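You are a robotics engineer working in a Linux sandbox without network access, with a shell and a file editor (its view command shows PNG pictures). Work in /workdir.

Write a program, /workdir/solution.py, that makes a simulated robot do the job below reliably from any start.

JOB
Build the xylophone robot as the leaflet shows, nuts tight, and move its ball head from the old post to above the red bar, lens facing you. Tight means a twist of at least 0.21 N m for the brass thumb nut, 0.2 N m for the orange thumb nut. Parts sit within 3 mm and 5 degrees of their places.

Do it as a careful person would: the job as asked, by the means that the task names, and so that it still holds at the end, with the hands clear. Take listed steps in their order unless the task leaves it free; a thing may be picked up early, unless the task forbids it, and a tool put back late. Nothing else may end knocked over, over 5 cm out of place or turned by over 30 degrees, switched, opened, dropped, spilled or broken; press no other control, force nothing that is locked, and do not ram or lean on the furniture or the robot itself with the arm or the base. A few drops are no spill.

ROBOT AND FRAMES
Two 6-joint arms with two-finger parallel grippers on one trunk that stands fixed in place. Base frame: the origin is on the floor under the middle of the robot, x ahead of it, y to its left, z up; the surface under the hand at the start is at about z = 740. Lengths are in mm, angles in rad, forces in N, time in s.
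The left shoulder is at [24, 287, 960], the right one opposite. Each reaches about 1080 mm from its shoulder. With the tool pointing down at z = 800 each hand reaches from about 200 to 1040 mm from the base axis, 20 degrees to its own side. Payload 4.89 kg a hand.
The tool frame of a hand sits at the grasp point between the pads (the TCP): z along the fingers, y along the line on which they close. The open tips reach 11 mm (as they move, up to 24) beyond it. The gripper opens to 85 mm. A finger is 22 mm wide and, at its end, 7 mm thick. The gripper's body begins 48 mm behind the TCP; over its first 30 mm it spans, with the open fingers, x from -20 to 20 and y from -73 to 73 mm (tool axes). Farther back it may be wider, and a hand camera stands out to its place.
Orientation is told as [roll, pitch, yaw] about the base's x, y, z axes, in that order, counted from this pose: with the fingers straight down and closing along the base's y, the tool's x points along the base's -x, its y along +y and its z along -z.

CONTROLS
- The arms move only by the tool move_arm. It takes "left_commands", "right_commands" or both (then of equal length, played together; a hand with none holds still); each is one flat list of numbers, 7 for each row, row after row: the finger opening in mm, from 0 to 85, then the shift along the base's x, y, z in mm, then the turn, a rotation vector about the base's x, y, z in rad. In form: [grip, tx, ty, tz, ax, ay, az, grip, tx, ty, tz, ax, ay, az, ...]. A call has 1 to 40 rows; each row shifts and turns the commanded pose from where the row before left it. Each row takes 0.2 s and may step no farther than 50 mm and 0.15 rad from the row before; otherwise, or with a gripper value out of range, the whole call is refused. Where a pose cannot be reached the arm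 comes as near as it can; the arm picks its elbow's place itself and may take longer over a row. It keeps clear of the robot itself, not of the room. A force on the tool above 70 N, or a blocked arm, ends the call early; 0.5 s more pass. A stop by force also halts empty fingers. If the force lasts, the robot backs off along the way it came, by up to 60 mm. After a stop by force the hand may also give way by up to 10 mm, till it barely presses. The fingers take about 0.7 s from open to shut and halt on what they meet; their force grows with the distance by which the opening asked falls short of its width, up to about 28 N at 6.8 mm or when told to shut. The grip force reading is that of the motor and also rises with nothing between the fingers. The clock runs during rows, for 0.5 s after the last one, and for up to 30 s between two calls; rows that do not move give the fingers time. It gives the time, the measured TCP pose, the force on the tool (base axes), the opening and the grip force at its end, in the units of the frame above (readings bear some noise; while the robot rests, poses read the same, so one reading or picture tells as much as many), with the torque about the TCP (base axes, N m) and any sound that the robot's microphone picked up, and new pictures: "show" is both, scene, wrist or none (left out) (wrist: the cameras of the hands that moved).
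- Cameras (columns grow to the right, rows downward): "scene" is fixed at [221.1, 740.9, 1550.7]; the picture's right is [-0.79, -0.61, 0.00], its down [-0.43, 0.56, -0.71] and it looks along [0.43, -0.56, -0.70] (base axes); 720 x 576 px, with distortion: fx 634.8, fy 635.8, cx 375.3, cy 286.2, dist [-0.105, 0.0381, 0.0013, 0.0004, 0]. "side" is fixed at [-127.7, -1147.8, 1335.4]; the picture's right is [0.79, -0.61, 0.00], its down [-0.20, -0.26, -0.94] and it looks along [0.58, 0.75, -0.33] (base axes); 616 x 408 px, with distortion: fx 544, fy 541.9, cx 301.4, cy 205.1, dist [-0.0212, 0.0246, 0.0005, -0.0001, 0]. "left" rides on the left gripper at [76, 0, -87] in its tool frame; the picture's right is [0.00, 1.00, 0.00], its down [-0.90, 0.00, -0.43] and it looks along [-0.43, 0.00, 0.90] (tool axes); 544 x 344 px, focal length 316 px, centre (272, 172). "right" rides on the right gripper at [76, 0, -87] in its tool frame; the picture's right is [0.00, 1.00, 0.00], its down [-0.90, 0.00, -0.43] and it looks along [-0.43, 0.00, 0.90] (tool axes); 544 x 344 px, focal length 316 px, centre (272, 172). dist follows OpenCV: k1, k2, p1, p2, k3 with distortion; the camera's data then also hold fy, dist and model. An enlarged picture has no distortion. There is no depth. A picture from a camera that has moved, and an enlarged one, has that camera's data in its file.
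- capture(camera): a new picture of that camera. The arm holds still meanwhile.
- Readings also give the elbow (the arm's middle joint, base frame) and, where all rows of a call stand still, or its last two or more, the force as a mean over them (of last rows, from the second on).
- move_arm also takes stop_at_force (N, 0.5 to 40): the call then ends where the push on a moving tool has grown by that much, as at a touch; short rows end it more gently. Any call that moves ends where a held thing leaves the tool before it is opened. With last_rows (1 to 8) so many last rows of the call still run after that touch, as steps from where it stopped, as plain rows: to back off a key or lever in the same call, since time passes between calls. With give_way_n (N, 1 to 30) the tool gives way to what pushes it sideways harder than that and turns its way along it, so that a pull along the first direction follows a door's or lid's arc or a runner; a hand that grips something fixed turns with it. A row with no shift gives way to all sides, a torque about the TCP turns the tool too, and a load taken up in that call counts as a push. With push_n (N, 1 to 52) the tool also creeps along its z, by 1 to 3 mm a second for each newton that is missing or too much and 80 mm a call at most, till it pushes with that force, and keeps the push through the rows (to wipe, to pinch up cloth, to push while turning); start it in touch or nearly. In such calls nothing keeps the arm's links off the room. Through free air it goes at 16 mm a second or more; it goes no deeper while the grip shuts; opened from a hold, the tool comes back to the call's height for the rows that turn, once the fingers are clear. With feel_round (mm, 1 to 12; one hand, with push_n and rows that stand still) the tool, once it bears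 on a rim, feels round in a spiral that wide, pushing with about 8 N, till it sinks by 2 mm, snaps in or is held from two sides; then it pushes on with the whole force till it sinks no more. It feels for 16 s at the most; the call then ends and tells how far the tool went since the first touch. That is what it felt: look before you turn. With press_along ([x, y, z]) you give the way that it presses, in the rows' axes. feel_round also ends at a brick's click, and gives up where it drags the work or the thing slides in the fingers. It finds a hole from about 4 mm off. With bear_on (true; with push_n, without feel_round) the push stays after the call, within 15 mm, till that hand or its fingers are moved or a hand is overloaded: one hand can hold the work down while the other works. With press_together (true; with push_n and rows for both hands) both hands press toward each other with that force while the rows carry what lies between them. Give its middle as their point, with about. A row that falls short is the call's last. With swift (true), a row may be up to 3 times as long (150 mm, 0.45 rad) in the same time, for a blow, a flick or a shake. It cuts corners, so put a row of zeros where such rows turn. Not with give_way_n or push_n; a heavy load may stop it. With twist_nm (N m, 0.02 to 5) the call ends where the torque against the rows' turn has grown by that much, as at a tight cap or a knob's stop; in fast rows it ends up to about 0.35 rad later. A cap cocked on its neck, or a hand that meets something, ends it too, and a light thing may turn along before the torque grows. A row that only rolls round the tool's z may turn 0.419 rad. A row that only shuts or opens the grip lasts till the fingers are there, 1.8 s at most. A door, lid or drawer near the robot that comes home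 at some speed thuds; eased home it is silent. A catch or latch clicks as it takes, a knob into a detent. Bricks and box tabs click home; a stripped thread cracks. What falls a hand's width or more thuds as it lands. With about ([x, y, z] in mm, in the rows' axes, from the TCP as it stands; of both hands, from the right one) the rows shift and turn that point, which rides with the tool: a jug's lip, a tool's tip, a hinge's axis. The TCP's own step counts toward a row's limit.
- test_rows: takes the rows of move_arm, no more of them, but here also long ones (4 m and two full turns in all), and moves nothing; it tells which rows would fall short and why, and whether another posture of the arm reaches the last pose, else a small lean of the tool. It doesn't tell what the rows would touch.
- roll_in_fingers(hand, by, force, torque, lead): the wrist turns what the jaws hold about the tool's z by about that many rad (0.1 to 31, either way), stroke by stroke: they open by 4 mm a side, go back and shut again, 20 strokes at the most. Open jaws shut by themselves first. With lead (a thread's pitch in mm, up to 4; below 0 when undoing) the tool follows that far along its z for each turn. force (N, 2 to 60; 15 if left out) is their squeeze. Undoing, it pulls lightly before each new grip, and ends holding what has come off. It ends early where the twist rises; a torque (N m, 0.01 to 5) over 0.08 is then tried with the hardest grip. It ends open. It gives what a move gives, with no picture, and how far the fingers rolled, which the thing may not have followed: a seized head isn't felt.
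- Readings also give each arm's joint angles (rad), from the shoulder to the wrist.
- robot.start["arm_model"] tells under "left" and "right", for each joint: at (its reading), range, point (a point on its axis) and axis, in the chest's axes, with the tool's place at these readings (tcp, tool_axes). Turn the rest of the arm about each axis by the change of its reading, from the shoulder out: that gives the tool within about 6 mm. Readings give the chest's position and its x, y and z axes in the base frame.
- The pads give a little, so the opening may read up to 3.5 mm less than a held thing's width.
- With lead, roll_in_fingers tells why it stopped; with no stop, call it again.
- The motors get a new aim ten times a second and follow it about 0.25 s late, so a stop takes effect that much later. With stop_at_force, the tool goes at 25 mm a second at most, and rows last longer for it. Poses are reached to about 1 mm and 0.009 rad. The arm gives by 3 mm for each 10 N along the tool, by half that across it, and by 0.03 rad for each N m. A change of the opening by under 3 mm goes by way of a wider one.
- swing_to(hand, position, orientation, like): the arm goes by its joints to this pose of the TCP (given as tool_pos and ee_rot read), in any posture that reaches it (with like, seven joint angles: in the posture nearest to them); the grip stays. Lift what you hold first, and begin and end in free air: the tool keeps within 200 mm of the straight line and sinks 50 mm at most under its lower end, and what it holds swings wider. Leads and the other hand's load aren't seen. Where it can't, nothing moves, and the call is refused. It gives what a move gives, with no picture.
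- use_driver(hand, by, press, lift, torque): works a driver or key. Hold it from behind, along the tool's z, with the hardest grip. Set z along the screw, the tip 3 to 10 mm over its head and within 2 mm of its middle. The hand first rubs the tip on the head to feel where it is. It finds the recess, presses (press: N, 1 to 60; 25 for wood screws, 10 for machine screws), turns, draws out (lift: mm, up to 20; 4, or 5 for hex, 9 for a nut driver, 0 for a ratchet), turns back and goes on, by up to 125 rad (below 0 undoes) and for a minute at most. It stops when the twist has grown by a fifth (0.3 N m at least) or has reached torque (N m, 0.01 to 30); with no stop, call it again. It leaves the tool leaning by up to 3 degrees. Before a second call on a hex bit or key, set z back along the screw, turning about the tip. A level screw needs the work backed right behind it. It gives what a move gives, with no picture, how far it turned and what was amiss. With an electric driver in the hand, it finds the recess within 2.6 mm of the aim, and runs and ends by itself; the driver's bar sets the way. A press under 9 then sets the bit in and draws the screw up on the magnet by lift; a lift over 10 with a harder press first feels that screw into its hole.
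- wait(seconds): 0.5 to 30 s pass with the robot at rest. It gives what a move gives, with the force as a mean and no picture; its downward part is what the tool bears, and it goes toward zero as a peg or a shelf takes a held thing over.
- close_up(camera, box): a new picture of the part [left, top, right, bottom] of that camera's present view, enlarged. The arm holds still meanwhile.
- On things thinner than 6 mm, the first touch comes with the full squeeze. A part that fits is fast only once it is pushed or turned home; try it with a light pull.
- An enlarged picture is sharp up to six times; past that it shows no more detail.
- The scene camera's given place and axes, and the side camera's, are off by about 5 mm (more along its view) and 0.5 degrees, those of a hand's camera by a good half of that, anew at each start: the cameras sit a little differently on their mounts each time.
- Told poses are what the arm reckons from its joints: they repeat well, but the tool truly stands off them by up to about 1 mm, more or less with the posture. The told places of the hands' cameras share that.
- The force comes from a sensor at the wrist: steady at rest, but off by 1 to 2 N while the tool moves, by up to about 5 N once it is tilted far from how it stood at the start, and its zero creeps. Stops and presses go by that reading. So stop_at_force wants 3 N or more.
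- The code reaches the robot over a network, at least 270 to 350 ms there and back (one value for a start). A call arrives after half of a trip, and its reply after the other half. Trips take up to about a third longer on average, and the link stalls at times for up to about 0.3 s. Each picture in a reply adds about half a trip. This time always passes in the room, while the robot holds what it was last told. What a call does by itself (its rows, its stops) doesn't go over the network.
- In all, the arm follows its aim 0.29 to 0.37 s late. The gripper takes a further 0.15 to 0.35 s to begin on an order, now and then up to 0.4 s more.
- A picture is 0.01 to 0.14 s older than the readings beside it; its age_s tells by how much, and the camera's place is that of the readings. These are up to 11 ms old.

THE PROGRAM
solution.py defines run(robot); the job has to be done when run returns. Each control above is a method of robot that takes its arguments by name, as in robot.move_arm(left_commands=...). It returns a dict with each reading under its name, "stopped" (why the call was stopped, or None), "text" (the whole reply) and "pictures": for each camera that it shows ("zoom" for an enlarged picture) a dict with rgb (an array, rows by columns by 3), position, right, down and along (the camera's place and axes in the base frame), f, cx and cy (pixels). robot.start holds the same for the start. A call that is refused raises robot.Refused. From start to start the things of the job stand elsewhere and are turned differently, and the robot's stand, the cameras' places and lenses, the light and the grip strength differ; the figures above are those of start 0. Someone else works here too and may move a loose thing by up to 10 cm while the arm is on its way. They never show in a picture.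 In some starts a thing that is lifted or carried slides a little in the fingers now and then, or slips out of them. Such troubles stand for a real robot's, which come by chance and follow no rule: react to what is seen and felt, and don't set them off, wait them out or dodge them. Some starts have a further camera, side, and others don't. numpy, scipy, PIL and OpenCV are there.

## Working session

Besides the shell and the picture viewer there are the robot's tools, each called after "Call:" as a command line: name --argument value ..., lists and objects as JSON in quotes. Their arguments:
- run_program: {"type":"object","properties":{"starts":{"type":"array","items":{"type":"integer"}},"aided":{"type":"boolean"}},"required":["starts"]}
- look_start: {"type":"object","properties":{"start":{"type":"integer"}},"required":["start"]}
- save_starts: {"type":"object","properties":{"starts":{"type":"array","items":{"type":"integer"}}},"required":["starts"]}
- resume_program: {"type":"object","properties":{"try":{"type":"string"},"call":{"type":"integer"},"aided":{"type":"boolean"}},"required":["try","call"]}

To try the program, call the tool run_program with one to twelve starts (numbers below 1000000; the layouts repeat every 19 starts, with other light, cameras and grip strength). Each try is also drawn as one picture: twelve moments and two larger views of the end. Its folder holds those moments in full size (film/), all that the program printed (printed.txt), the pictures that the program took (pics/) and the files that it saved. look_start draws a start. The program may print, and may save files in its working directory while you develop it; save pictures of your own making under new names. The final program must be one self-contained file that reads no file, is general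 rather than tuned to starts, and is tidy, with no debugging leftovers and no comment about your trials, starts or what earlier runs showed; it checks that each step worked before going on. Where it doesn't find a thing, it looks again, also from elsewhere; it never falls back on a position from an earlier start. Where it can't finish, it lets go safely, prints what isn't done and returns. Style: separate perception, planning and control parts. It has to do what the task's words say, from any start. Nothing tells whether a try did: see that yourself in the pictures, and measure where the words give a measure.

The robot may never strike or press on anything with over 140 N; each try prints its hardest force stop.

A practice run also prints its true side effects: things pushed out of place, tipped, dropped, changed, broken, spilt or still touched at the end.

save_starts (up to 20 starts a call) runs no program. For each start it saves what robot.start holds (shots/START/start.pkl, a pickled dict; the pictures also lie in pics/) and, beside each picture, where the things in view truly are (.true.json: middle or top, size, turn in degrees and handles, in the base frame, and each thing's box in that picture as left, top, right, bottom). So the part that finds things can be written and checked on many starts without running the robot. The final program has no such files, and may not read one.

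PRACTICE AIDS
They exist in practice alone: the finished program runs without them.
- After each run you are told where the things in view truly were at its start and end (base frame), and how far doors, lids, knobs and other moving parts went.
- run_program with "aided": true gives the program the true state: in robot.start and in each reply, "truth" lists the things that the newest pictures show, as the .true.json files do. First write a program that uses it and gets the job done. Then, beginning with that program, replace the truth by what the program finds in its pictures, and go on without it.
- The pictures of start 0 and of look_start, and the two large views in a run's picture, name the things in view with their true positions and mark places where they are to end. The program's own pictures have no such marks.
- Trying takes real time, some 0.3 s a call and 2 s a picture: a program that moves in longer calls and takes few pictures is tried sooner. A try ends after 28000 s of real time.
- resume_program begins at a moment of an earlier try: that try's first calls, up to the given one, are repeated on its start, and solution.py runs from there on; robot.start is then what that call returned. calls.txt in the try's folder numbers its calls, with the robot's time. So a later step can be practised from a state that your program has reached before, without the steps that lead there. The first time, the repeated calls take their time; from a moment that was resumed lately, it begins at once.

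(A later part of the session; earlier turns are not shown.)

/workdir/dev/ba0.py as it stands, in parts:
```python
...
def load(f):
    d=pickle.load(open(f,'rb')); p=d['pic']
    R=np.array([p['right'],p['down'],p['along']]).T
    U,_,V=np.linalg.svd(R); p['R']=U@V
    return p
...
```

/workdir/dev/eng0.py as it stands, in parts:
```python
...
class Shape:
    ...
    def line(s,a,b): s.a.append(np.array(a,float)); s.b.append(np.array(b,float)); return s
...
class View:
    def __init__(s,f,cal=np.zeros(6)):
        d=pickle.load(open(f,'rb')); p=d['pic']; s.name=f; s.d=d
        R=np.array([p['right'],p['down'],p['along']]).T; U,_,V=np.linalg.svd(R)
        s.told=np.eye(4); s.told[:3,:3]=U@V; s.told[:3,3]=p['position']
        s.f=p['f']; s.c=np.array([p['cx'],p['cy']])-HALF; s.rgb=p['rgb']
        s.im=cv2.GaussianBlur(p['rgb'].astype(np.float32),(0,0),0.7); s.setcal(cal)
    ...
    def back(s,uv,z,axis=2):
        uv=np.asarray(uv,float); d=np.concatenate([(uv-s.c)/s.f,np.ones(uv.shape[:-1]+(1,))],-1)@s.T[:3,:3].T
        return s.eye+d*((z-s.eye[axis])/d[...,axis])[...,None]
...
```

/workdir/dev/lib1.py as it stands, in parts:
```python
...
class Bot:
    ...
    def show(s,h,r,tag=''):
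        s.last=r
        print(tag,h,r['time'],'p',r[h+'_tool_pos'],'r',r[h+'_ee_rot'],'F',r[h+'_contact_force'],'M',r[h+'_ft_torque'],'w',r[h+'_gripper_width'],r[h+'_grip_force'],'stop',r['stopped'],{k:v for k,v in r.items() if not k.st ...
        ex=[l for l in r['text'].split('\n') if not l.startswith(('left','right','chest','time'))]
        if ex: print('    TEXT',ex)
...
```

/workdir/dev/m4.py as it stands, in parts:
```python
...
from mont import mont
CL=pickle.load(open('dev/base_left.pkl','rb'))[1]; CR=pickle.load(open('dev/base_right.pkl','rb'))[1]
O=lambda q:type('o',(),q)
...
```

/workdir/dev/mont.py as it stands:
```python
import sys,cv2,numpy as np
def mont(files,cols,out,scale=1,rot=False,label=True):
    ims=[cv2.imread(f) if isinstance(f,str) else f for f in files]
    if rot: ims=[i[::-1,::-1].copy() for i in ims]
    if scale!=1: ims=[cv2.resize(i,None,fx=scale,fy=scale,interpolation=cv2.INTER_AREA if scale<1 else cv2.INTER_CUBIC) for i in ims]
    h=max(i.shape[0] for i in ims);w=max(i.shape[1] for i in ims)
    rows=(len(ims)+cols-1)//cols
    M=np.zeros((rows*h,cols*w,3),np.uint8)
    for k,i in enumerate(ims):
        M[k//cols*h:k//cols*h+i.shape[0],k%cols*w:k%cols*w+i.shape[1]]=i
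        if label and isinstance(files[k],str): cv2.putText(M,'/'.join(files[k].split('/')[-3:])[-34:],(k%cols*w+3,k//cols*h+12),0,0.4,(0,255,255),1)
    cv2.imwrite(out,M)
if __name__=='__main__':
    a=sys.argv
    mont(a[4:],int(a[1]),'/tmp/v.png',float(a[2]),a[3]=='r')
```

```bash
cd /workdir; cat > dev/m5.py <<'E'
import sys; sys.path.insert(0,'dev')
from eng0 import *
from mont import mont
import json
R0=np.diag([-1.,1,-1])
np.set_printoptions(suppress=True,precision=4,linewidth=200)
for i in range(0,19,3):
    s=pickle.load(open(f'shots/{i}/start.pkl','rb'))
    for h in('left','right'):
        p=s['pictures'][h]; R=np.array(s['arm_model'][h]['tool_axes']).T; R2=Rot.from_euler('xyz',s[h+'_ee_rot']).as_matrix()@R0
        print(i,h,R.T@(p['position']-s[h+'_tool_pos']),R.T@p['along'],R2.T@p['along'],R2.T@p['right'])
M=[]
for f in glob.glob('runs/007_start0/right*full.pkl')+glob.glob('runs/007_start0/left*full.pkl'):
    d=pickle.load(open(f,'rb')); p=d['pic']; R=Rot.from_euler('xyz',d['rpy']).as_matrix()@R0
    print(f,R.T@(p['position']-d['pos']),R.T@p['along'])
ims=[]
for i in (0,3,5,7,12,13,15,17):
    s=pickle.load(open(f'shots/{i}/start.pkl','rb')); p=s['pictures']['scene']
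    T=[t for f in glob.glob(f'shots/{i}/pics/*.true.json') for t in json.load(open(f))['things'] if t['name']=='ball head'][0]
    bx,by=T['centre'][0]-3.8,T['centre'][1]+105.7
    X,Y=np.meshgrid(np.arange(450,-600,-3.),np.arange(800,-800,-3.),indexing='ij')
    P=np.stack([X+bx,Y+by,0*X+740],-1); q=(P-p['position'])@np.array([p['right'],p['down'],p['along']]).T
    uv,_=cv2.projectPoints(q.reshape(-1,3),np.zeros(3),np.zeros(3),np.array([[p['f'],0,p['cx']],[0,p['fy'],p['cy']],[0,0,1]]),p['dist']); uv=uv.reshape(X.shape+(2,)).astype(np.float32)
    im=cv2.remap(p['rgb'][:,:,::-1].copy(),uv[...,0],uv[...,1],cv2.INTER_LINEAR)
    for k in range(400,-600,-100): y=int((450-k)/3); cv2.line(im,(0,y),(600,y),(0,200,255),1); cv2.putText(im,str(k),(0,y),0,.35,(0,0,255))
    for k in range(600,-800,-200): x=int((800-k)/3); cv2.line(im,(x,0),(x,600),(0,200,255),1); cv2.putText(im,str(k),(x,10),0,.35,(0,0,255))
    ims.append(im)
CL=pickle.load(open('dev/base_left.pkl','rb'))[1]
v=View('runs/006_start0/mal0_z.pkl',CL)
print(v.back([(103,91),(436,106),(104,111),(435,126),(105,248),(422,258),(105,264),(422,278),(204,130),(219,130),(318,135),(333,135)],757)-[711.6,274.6,740])
v=View('runs/005_start0/v0_full.pkl',CL)
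print(v.back([(78,12),(462,12),(93,162),(447,160)],746)-[736.2,-115.3,740])
print(v.back([(88,35),(96,124),(424,14),(416,145),(447,14),(190,28),(216,28),(194,131),(217,131)],771.5)-[736.2,-115.3,740])
mont(ims,3,'/tmp/v.png')
E
python3 dev/m5.py
```

```text
0 left [ 76.3745  -0.2266 -86.4228] [-0.4298 -0.0001  0.903 ] [-0.4301 -0.0007  0.9029] [-0.0002  1.      0.0007]
0 right [ 75.9564   0.6228 -86.938 ] [-0.43   -0.0001  0.9028] [-0.4305  0.      0.9026] [0.0008 1.     0.0005]
3 left [ 75.9398   0.2314 -85.9532] [-0.4303  0.0013  0.9027] [-0.4309  0.0015  0.9024] [ 0.0001  1.     -0.0016]
3 right [ 77.0913  -0.9163 -86.4076] [-0.4302  0.0016  0.9026] [-0.4303  0.0015  0.9026] [ 0.      1.     -0.0016]
6 left [ 76.4913  -0.2163 -86.5076] [-0.4305 -0.0007  0.9026] [-0.4306 -0.0008  0.9026] [-0.0004  1.      0.0007]
6 right [ 75.5573   0.5222 -86.4379] [-0.4307 -0.0005  0.9024] [-0.4312 -0.0001  0.9022] [0.0008 1.     0.0005]
9 left [ 76.1912  -0.262  -86.4076] [-0.4317  0.001   0.9019] [-0.4318  0.0015  0.9019] [ 0.0013  1.     -0.001 ]
9 right [ 77.0397   0.4296 -86.4537] [-0.4319  0.0011  0.902 ] [-0.4325  0.0016  0.9017] [-0.0002  1.     -0.0019]
12 left [ 76.4606   0.0542 -86.4465] [-0.4296 -0.0018  0.903 ] [-0.429  -0.0012  0.9033] [0.0011 1.     0.0019]
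12 right [ 75.8574   0.7814 -86.4376] [-0.4301 -0.0021  0.9029] [-0.4305 -0.0011  0.9027] [0.0009 1.     0.0017]
15 left [ 76.0473  -0.0762 -86.5711] [-0.4314  0.0002  0.9022] [-0.4317  0.0007  0.902 ] [-0.001   1.     -0.0013]
15 right [ 76.9168   0.4134 -86.6847] [-0.4314  0.0003  0.9022] [-0.4312  0.      0.9023] [-0.0009  1.     -0.0004]
18 left [ 76.3     -0.0934 -86.2   ] [-0.4325 -0.0008  0.9017] [-0.4325 -0.0008  0.9017] [0.0001 1.     0.001 ]
18 right [ 77.6312   0.1198 -86.2622] [-0.4321 -0.001   0.9018] [-0.4328 -0.0007  0.9015] [0.0009 1.     0.0012]
runs/007_start0/right2_full.pkl [ 75.5721  -0.1708 -86.4   ] [-0.4293  0.0005  0.9032]
runs/007_start0/right1_full.pkl [ 75.7288   0.6662 -86.5055] [-0.4278 -0.0004  0.9039]
runs/007_start0/right4_full.pkl [ 75.9021   0.4416 -86.3811] [-0.4301  0.0013  0.9028]
runs/007_start0/right3_full.pkl [ 77.1109  -0.2648 -86.4996] [-0.4305  0.0011  0.9026]
runs/007_start0/right0_full.pkl [ 76.4896   0.32   -86.3953] [-0.4315  0.0028  0.9021]
runs/007_start0/left4_full.pkl [ 76.2559  -0.5236 -86.3198] [-0.4293  0.      0.9031]
runs/007_start0/left2_full.pkl [ 76.3611   0.6134 -85.7786] [-0.4304 -0.0009  0.9027]
runs/007_start0/left0_full.pkl [ 76.0264   0.0624 -85.6717] [-0.4314 -0.0016  0.9022]
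runs/007_start0/left1_full.pkl [ 76.5225   0.2643 -86.0663] [-0.4262  0.0002  0.9046]
runs/007_start0/left3_full.pkl [ 76.2762   0.3599 -86.4536] [-0.4299 -0.0001  0.9029]
[[-101.0483  -80.9745   17.    ]
 [ -94.9582   87.4231   17.    ]
 [ -91.2725  -80.8829   17.    ]
 [ -85.0715   87.4476   17.    ]
 [ -21.2138  -83.3051   17.    ]
 [ -16.8896   84.2197   17.    ]
 [ -12.6639  -83.6624   17.    ]
 [  -6.1025   84.7601   17.    ]
 [ -82.2421  -30.371    17.    ]
 [ -82.2965  -22.7275   17.    ]
 [ -80.1639   27.818    17.    ]
 [ -80.2182   35.4872   17.    ]]
[[-183.2384 -131.7027    6.    ]
 [-186.6992  264.8524    6.    ]
 [ -27.0488 -132.3833    6.    ]
 [ -31.2572  266.9768    6.    ]]
[[-155.7022 -110.1697   31.5   ]
 [ -70.5913 -111.0531   31.5   ]
 [-177.3396  213.8016   31.5   ]
 [ -50.889   218.1007   31.5   ]
 [-177.5326  236.0483   31.5   ]
 [-162.85    -11.5747   31.5   ]
 [-163.0588   13.4705   31.5   ]
 [ -64.0684  -11.7863   31.5   ]
 [ -64.2017   11.7574   31.5   ]]
```

View /tmp/v.png

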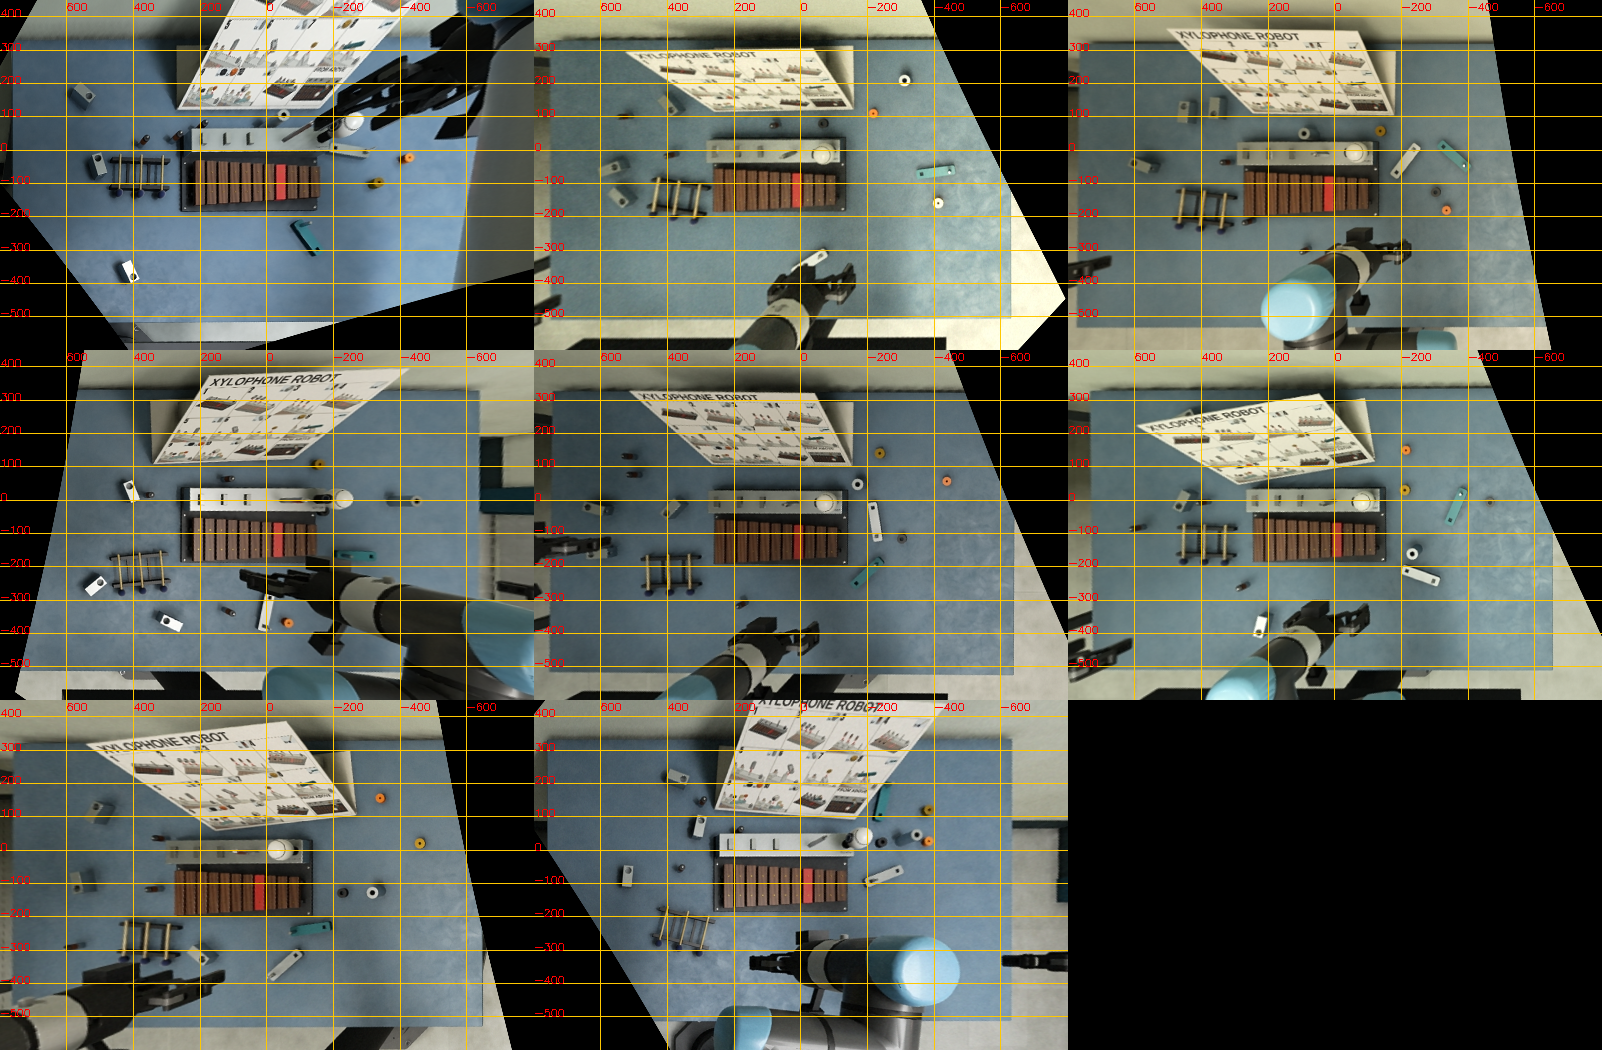

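```bash
cd /workdir; ls; ls dev runs; cat dev/eng0.py; cat dev/m2.py; cat dev/m4.py
```

```text
dev
pics
runs
shots
solution.py
start0
dev:
ba0.py
ba1.py
base0.pkl
base_left.pkl
base_right.pkl
cal_left0.npy
eng0.py
lib0.py
lib1.py
m1.py
m2.py
m3.py
m4.py
m5.py
mont.py
pr.sh

runs:
002_start0
003_start0
004_start0
005_start0
006_start0
007_start0
008_start0
009_start0
010_start0
011_start0
import pickle,glob,numpy as np,cv2
from scipy.spatial.transform import Rotation as Rot
from scipy.optimize import least_squares
def pose(p=(0,0,0),rv=(0,0,0)):
    T=np.eye(4); T[:3,:3]=Rot.from_rotvec(rv).as_matrix(); T[:3,3]=p; return T
def app(T,P): return P@T[:3,:3].T+T[:3,3]
inv=np.linalg.inv
def rect(l,w,c=(0,0),a=0):
    P=np.array([[1,1],[-1,1],[-1,-1],[1,-1]])*[l/2,w/2]
    return P@np.array([[np.cos(a),np.sin(a)],[-np.sin(a),np.cos(a)]])+c
def circ(r,c=(0,0),n=24):
    a=np.arange(n)*2*np.pi/n; return np.stack([np.cos(a),np.sin(a)],1)*r+c
def rrect(l,w,r,c=(0,0)):
    return np.concatenate([rect(l-2*r,w-2*r)[k]+r*np.stack([np.cos(a),np.sin(a)],1) for k in range(4) for a in [np.linspace(0,np.pi/2,4)+k*np.pi/2]])+c
def lift(P,z): return np.c_[P,np.full(len(P),z)]
class Shape:
    def __init__(s): s.a=[];s.b=[];s.tubes=[];s.balls=[];s.solids=[]
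    def loop(s,P): s.a+=list(P); s.b+=list(np.roll(P,-1,0)); return s
    def line(s,a,b): s.a.append(np.array(a,float)); s.b.append(np.array(b,float)); return s
    def solid(s,P):
        from scipy.spatial import ConvexHull
        s.solids.append(np.unique(np.round(ConvexHull(P).equations,6),axis=0)); return s
    def prism(s,O,z0,z1,top=None,bottom=True,upright=True):
        A=lift(O,z0);B=lift(O if top is None else top,z1)
        s.loop(B)
        if bottom: s.loop(A)
        if upright: s.a+=list(A); s.b+=list(B)
        return s.solid(np.r_[A,B])
    def cyl(s,r,z0,z1,c=(0,0),bottom=True,n=24):
        s.tubes.append((np.r_[c,z0],np.r_[c,z1],r)); return s.prism(circ(r,c,n),z0,z1,bottom=bottom,upright=False)
    def segs(s,eye):
        A=list(s.a);B=list(s.b)
        for a,b,r in s.tubes:
            u=(b-a)/np.linalg.norm(b-a); e=eye-a; e=e-u*(e@u); d=np.linalg.norm(e); e=e/d; k=min(r/d,1); w=np.cross(u,e)
            for g in(-1,1):
                o=r*(k*e+g*np.sqrt(1-k*k)*w); A.append(a+o);B.append(b+o)
        for c,r in s.balls:
            e=eye-c; d=np.linalg.norm(e); e=e/d; u=np.cross(e,[0.6,0.8,0]); u/=np.linalg.norm(u); v=np.cross(e,u)
            C=circ(r*np.sqrt(1-(r/d)**2),n=72); P=c+e*r*r/d+C[:,:1]*u+C[:,1:]*v
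            A+=list(P);B+=list(np.roll(P,-1,0))
        return np.array(A),np.array(B)
    def hidden(s,P,eye):
        D=eye-P; h=np.zeros(len(P),bool)
        for E in s.solids:
            n=E[:,:3]; d0=P@n.T+E[:,3]+0.15; dn=D@n.T
            t=-d0/np.where(abs(dn)<1e-9,1e-9,dn)
            h|=np.where(dn<0,t,0).max(1).clip(0)<np.where(dn>=0,t,1).min(1)
        for c,r in s.balls:
            t=(((c-P)*D).sum(1)/(D*D).sum(1)).clip(0,1); h|=np.linalg.norm(P+t[:,None]*D-c,axis=1)<r-0.2
        return h
    def layout(s,eye,step):
        A,B=s.segs(eye); L=np.linalg.norm(B-A,axis=1); n=np.maximum(1,np.round(L/step)).astype(int)
        i=np.repeat(np.arange(len(A)),n); f=np.concatenate([(np.arange(k)+.5)/k for k in n])
        P=A[i]+f[:,None]*(B-A)[i]; k=~s.hidden(P,eye); return i[k],f[k]
    def pts(s,eye,lay):
        A,B=s.segs(eye); i,f=lay; D=(B-A)[i]; return A[i]+f[:,None]*D,D/np.linalg.norm(D,axis=1)[:,None]
HALF=0.5
class View:
    def __init__(s,f,cal=np.zeros(6)):
        d=pickle.load(open(f,'rb')); p=d['pic']; s.name=f; s.d=d
        R=np.array([p['right'],p['down'],p['along']]).T; U,_,V=np.linalg.svd(R)
        s.told=np.eye(4); s.told[:3,:3]=U@V; s.told[:3,3]=p['position']
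        s.f=p['f']; s.c=np.array([p['cx'],p['cy']])-HALF; s.rgb=p['rgb']
        s.im=cv2.GaussianBlur(p['rgb'].astype(np.float32),(0,0),0.7); s.setcal(cal)
    def setcal(s,c,e=np.zeros(6)): s.T=s.told@pose(c[:3],c[3:])@pose(e[:3],e[3:]); s.eye=s.T[:3,3]
    def proj(s,P):
        q=(P-s.eye)@s.T[:3,:3]; return s.c+s.f*q[...,:2]/q[...,2:]
    def back(s,uv,z,axis=2):
        uv=np.asarray(uv,float); d=np.concatenate([(uv-s.c)/s.f,np.ones(uv.shape[:-1]+(1,))],-1)@s.T[:3,:3].T
        return s.eye+d*((z-s.eye[axis])/d[...,axis])[...,None]
    def search(s,P,D,rng):
        uv=s.proj(P); t=s.proj(P+0.1*D)-uv; t/=np.linalg.norm(t,axis=1)[:,None]+1e-9; n=np.stack([t[:,1],-t[:,0]],1)
        k=np.arange(-rng-2,rng+2.01,0.5); prof=0
        for o in(-1.5,0,1.5):
            G=(uv[:,None]+o*t[:,None]+k[None,:,None]*n[:,None]).astype(np.float32)
            prof=prof+cv2.remap(s.im,G[...,0],G[...,1],cv2.INTER_CUBIC,borderMode=cv2.BORDER_REPLICATE)/3
        g=np.linalg.norm(prof[:,2:]-prof[:,:-2],axis=2); k=k[1:-1]
        pk=(g[:,1:-1]>=g[:,2:])&(g[:,1:-1]>g[:,:-2])
        sc=np.where(pk,np.sqrt(g[:,1:-1])*np.exp(-0.5*(k[1:-1]/rng)**2),0); j=sc.argmax(1)+1; r=np.arange(len(P))
        a,b,c=g[r,j-1],g[r,j],g[r,j+1]; off=k[j]+0.25*(a-c)/np.minimum(a-2*b+c,-1e-6)
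        H,W=s.im.shape[:2]
        ok=(sc.max(1)>0)&(b>4)&(uv[:,0]>3)&(uv[:,0]<W-4)&(uv[:,1]>3)&(uv[:,1]<H-4)
        return uv+off[:,None]*n,n,ok
    def draw(s,sh,T,scale=2):
        im=cv2.resize(s.rgb[:,:,::-1],None,fx=scale,fy=scale,interpolation=cv2.INTER_CUBIC); e=app(inv(T),s.eye)
        P,_=sh.pts(e,sh.layout(e,3*np.linalg.norm(e)/s.f))
        for u in (s.proj(app(T,P))+.5)*scale-.5: cv2.circle(im,(int(round(u[0]*16)),int(round(u[1]*16))),12,(0,255,0),-1,cv2.LINE_AA,4)
        return im
def fit(make,q0,views,free=None,cal=None,fitcal=False,rngs=(8,5,3,2,2),pervw=0.4,step=2.):
    """make(q)->(shape,T)"""
    q=dict(q0); names=[k for k in q if free is None or k in free]
    x=np.r_[[q[k] for k in names],cal,np.zeros(3*len(views))]; N=len(names)
    def setup(x):
        for j,v in enumerate(views): v.setcal(x[N:N+6] if fitcal else cal,np.r_[x[N+6+3*j:N+9+3*j],0,0,0])
        return make({**q,**dict(zip(names,x[:N]))})
    for rng in rngs:
        sh,T=setup(x); M=[]
        for v in views:
            e=app(inv(T),v.eye); lay=sh.layout(e,step); P,D=sh.pts(e,lay)
            u,n,ok=v.search(app(T,P),D@T[:3,:3].T,rng); M.append(((lay[0][ok],lay[1][ok]),u[ok],n[ok]))
        def res(x):
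            sh,T=setup(x); o=[]
            for v,(lay,u,n) in zip(views,M):
                P,_=sh.pts(app(inv(T),v.eye),lay); o.append(((v.proj(app(T,P))-u)*n).sum(1))
            return np.concatenate(o)
        for it in range(3):
            r=res(x); w=1/(1+(r/(rng/3))**2)
            J=np.stack([(res(x+1e-4*np.eye(len(x))[k])-r)/1e-4 for k in range(len(x))],1)
            pr=np.r_[np.zeros(N+6),np.full(3*len(views),25/pervw**2)]
            x=x-np.linalg.solve(J.T@(w[:,None]*J)+np.diag(pr+1e-2),J.T@(w*r)+pr*x)
    sh,T=setup(x); q.update(zip(names,x[:N]))
    print('res',np.round(np.median(abs(r)),2),len(r),{k:round(float(q[k]),3) for k in names},'cal',np.round(x[N:N+6],4),'maxview',np.round(abs(x[N+6:]).max(),2))
    return q,sh,T,x[N:N+6]
import sys; sys.path.insert(0,'dev')
from eng0 import *
import eng0
from mont import mont
cal=np.load('dev/cal_left0.npy')
def base(q):
    g=type('o',(),q); s=Shape()
    for k in(-1,1):
        for i in range(11): s.loop(lift(circ(g.nr,(g.nx+k*g.gap/2,g.ny+(i-3)*g.pitch),12),g.nz))
    s.prism(rect(g.bw,g.by1-g.by0,(g.bx,(g.by0+g.by1)/2)),6,g.bz,bottom=False,upright=False)
    for i in range(3):
        c=(g.tx,g.ty+i*g.tp)
        s.prism(rect(g.tl,g.tw,c),g.bz,g.tz1); s.prism(rect(g.tl,g.tw,c),g.tz1,g.tz2,top=rect(g.tl-2*g.tc,g.tw-2*g.tc,c),bottom=False)
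    s.prism(rect(g.pw,g.pw,a=g.pa),g.bz,g.pz1); s.prism(rect(g.pw,g.pw,a=g.pa),g.pz1,g.pz2,top=rect(g.pw2,g.pw2,a=g.pa),bottom=False)
    s.cyl(g.sr,g.pz2,g.sz-1.2,bottom=False); s.loop(lift(circ(g.sr2),g.sz))
    s.cyl(g.orad,g.bz,66,(g.ox,g.oy)); s.balls.append((np.array([g.ox,g.oy,g.hz]),g.hr))
    return s,pose((g.x,g.y,740),(0,0,g.yaw))
q=dict(x=736.5,y=-116.3,yaw=0,nr=2,nx=-115,ny=0,gap=56.5,pitch=33.26,nz=31.4,bw=64,bx=2,by0=-127,by1=262,bz=40,tx=2,ty=100,tp=66.5,tl=32,tw=14,tz1=45,tz2=47,tc=1.3,pw=10,pa=np.pi/4,pz1=103,pz2=106,pw2=8,sr=4,sz=120,sr2=2.8,orad=13,ox=3,oy=-106,hz=92,hr=26)
if __name__=='__main__':
  views=[View(f'runs/005_start0/v{i}_{k}.pkl',cal) for i in range(7) for k in('a','b','ten','post','head')]
  q,sh,T,c=fit(base,q,views,cal=cal,rngs=(10,7,5,3),step=3)
  q,sh,T,c=fit(base,q,views,cal=cal,fitcal=True,rngs=(4,3,2,2),step=2)
  pickle.dump((q,c),open('dev/base0.pkl','wb'))
  mont([views[i].draw(sh,T,1) for i in (0,1,2,3,4,7,8,9,17,18,19,16)],3,'/tmp/v.png')
import sys; sys.path.insert(0,'dev')
from eng0 import *
from mont import mont
CL=pickle.load(open('dev/base_left.pkl','rb'))[1]; CR=pickle.load(open('dev/base_right.pkl','rb'))[1]
O=lambda q:type('o',(),q)
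V=lambda L,c:[View(f'runs/006_start0/{n}.pkl',c) for n in L]
out=[]
def run(mk,q,L,c,first=('x','y','yaw','z'),fixed=()):
    vs=V(L,c); q,sh,T,_=fit(mk,q,vs,free=first,cal=c,rngs=(16,10,6))
    q,sh,T,_=fit(mk,q,vs,free=[k for k in q if k not in fixed],cal=c,rngs=(8,5,3,2,2)); out.extend(v.draw(sh,T,1) for v in vs[-2:])
def ringx(r,x,z): C=circ(r); return np.c_[np.full(24,x),C[:,0],C[:,1]+z]
def car(q):
    g=O(q); s=Shape().prism(rect(g.l,g.w),0,g.h).loop(lift(circ(g.br,(g.bx,0)),g.h)).loop(ringx(g.mr,-g.l/2,g.mz))
    return s,pose((g.x,g.y,g.z),(0,0,g.yaw))
run(car,dict(x=678,y=403,z=739.5,yaw=np.radians(17),l=61,w=28,h=31,br=10,bx=17,mr=4.5,mz=21),['car0_z','car2_z','car1_z','car3_z'],CL)
def sol(q):
    g=O(q); s=Shape().cyl(g.r,0,g.h1).loop(lift(circ(g.r),g.b1)).loop(lift(circ(g.r),g.b2)).cyl(g.pr,g.h1+1,g.h2)
    return s,pose((g.x,g.y,g.z))
run(sol,dict(x=749,y=269,z=739.5,r=9,h1=35,b1=17,b2=32,pr=3,h2=40),['sol0_z','sol1_z'],CL)
def mal(q):
    g=O(q); s=Shape().cyl(g.r,-g.l,-1.5,bottom=False); s.a=[];s.b=[]; s.loop(lift(circ(g.r2),0)); s.balls.append((np.array([0,0,-g.l]),g.br))
    return s,pose((g.x,g.y,g.z),(0,0,g.yaw))@pose(rv=(0,np.pi/2+g.p,0))
run(mal,dict(x=711.5,y=274.8,z=759,yaw=np.radians(-2),p=-0.03,r=3,r2=2,l=114,br=11),['mal0_z','mal2_z','mal0_tip','mal0_ball','mal2_tip','mal2_ball','mal1_z','mal1_tip','mal1_ball'],CL,first=('x','y','z','yaw','p'))
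def low(q):
    g=O(q); c=(g.d,0); s=Shape().prism(rrect(g.l,g.w,g.cr,(g.c,0)),0,g.h,upright=False).loop(lift(rect(g.hw,g.hw),g.h))
    s.prism(rect(g.pw,g.pw,c),g.h,g.z1).prism(rect(g.pw,g.pw,c),g.z1,g.z2,top=rect(g.pw2,g.pw2,c),bottom=False).cyl(g.sr,g.z2,g.z3-1,c,bottom=False).loop(lift(circ(g.sr2,c),g.z3))
    return s,pose((g.x,g.y,g.z),(0,0,g.yaw))
run(low,dict(x=731.3,y=-298.6,z=740,yaw=np.radians(-100),d=84,l=115,w=28,cr=6,c=42,h=12,hw=11,pw=10,z1=19,z2=23,pw2=6,sr=3,z3=36,sr2=2),[f'low{i}_{k}' for i in(2,0,1) for k in('hole','z','stud')],CR)
def up(q):
    g=O(q); c=(g.d,0); s=Shape().prism(rrect(g.l,g.w,g.cr,(g.c,0)),0,g.h,upright=False).loop(lift(rect(g.hw,g.hw),g.h))
    s.prism(rect(g.pl,g.pw,c,g.pa),g.h,g.z1).prism(rect(g.pl,g.pw,c,g.pa),g.z1,g.z2,top=rect(g.pl-2*g.ch,g.pw-2*g.ch,c,g.pa),bottom=False)
    return s,pose((g.x,g.y,g.z),(0,0,g.yaw))
run(up,dict(x=433.6,y=-243.1,z=740,yaw=np.radians(35),d=84,l=115,w=28,cr=6,c=42,h=12,hw=11,pl=8,pw=8,pa=np.pi/4,z1=35,z2=37,ch=1),[f'up{i}_{k}' for i in(2,0,1) for k in('hole','z','stud')],CR)
def nut(q):
    g=O(q); s=Shape().prism(circ(g.r,n=12),g.z0,g.h,upright=False).loop(lift(circ(g.hr),g.h))
    return s,pose((g.x,g.y,g.z),(0,0,g.yaw))
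run(nut,dict(x=627,y=-420,z=740,yaw=np.radians(-157),r=15,z0=3,h=15,hr=4.2),['br0_z','br1_z'],CR,fixed=('z',))
run(nut,dict(x=699,y=-509,z=740,yaw=np.radians(-49),r=13,z0=3,h=15,hr=3.2),['or0_z','or1_z'],CR,fixed=('z',))
def ring(q):
    g=O(q); s=Shape().cyl(g.r,0,g.h).loop(lift(circ(g.hr),g.h))
    return s,pose((g.x,g.y,g.z))
run(ring,dict(x=854,y=-477,z=740,r=14,h=12,hr=6),['col0_z','col1_z'],CR)
vs=[View(f'runs/005_start0/v{i}_post.pkl',CL) for i in range(7)]
fit(ring,dict(x=796,y=-100,z=739.5,r=16,h=55,hr=7.5),vs,cal=CL,free=('x','y','r','h','hr'))
mont(out,4,'/tmp/v.png',0.8)
```

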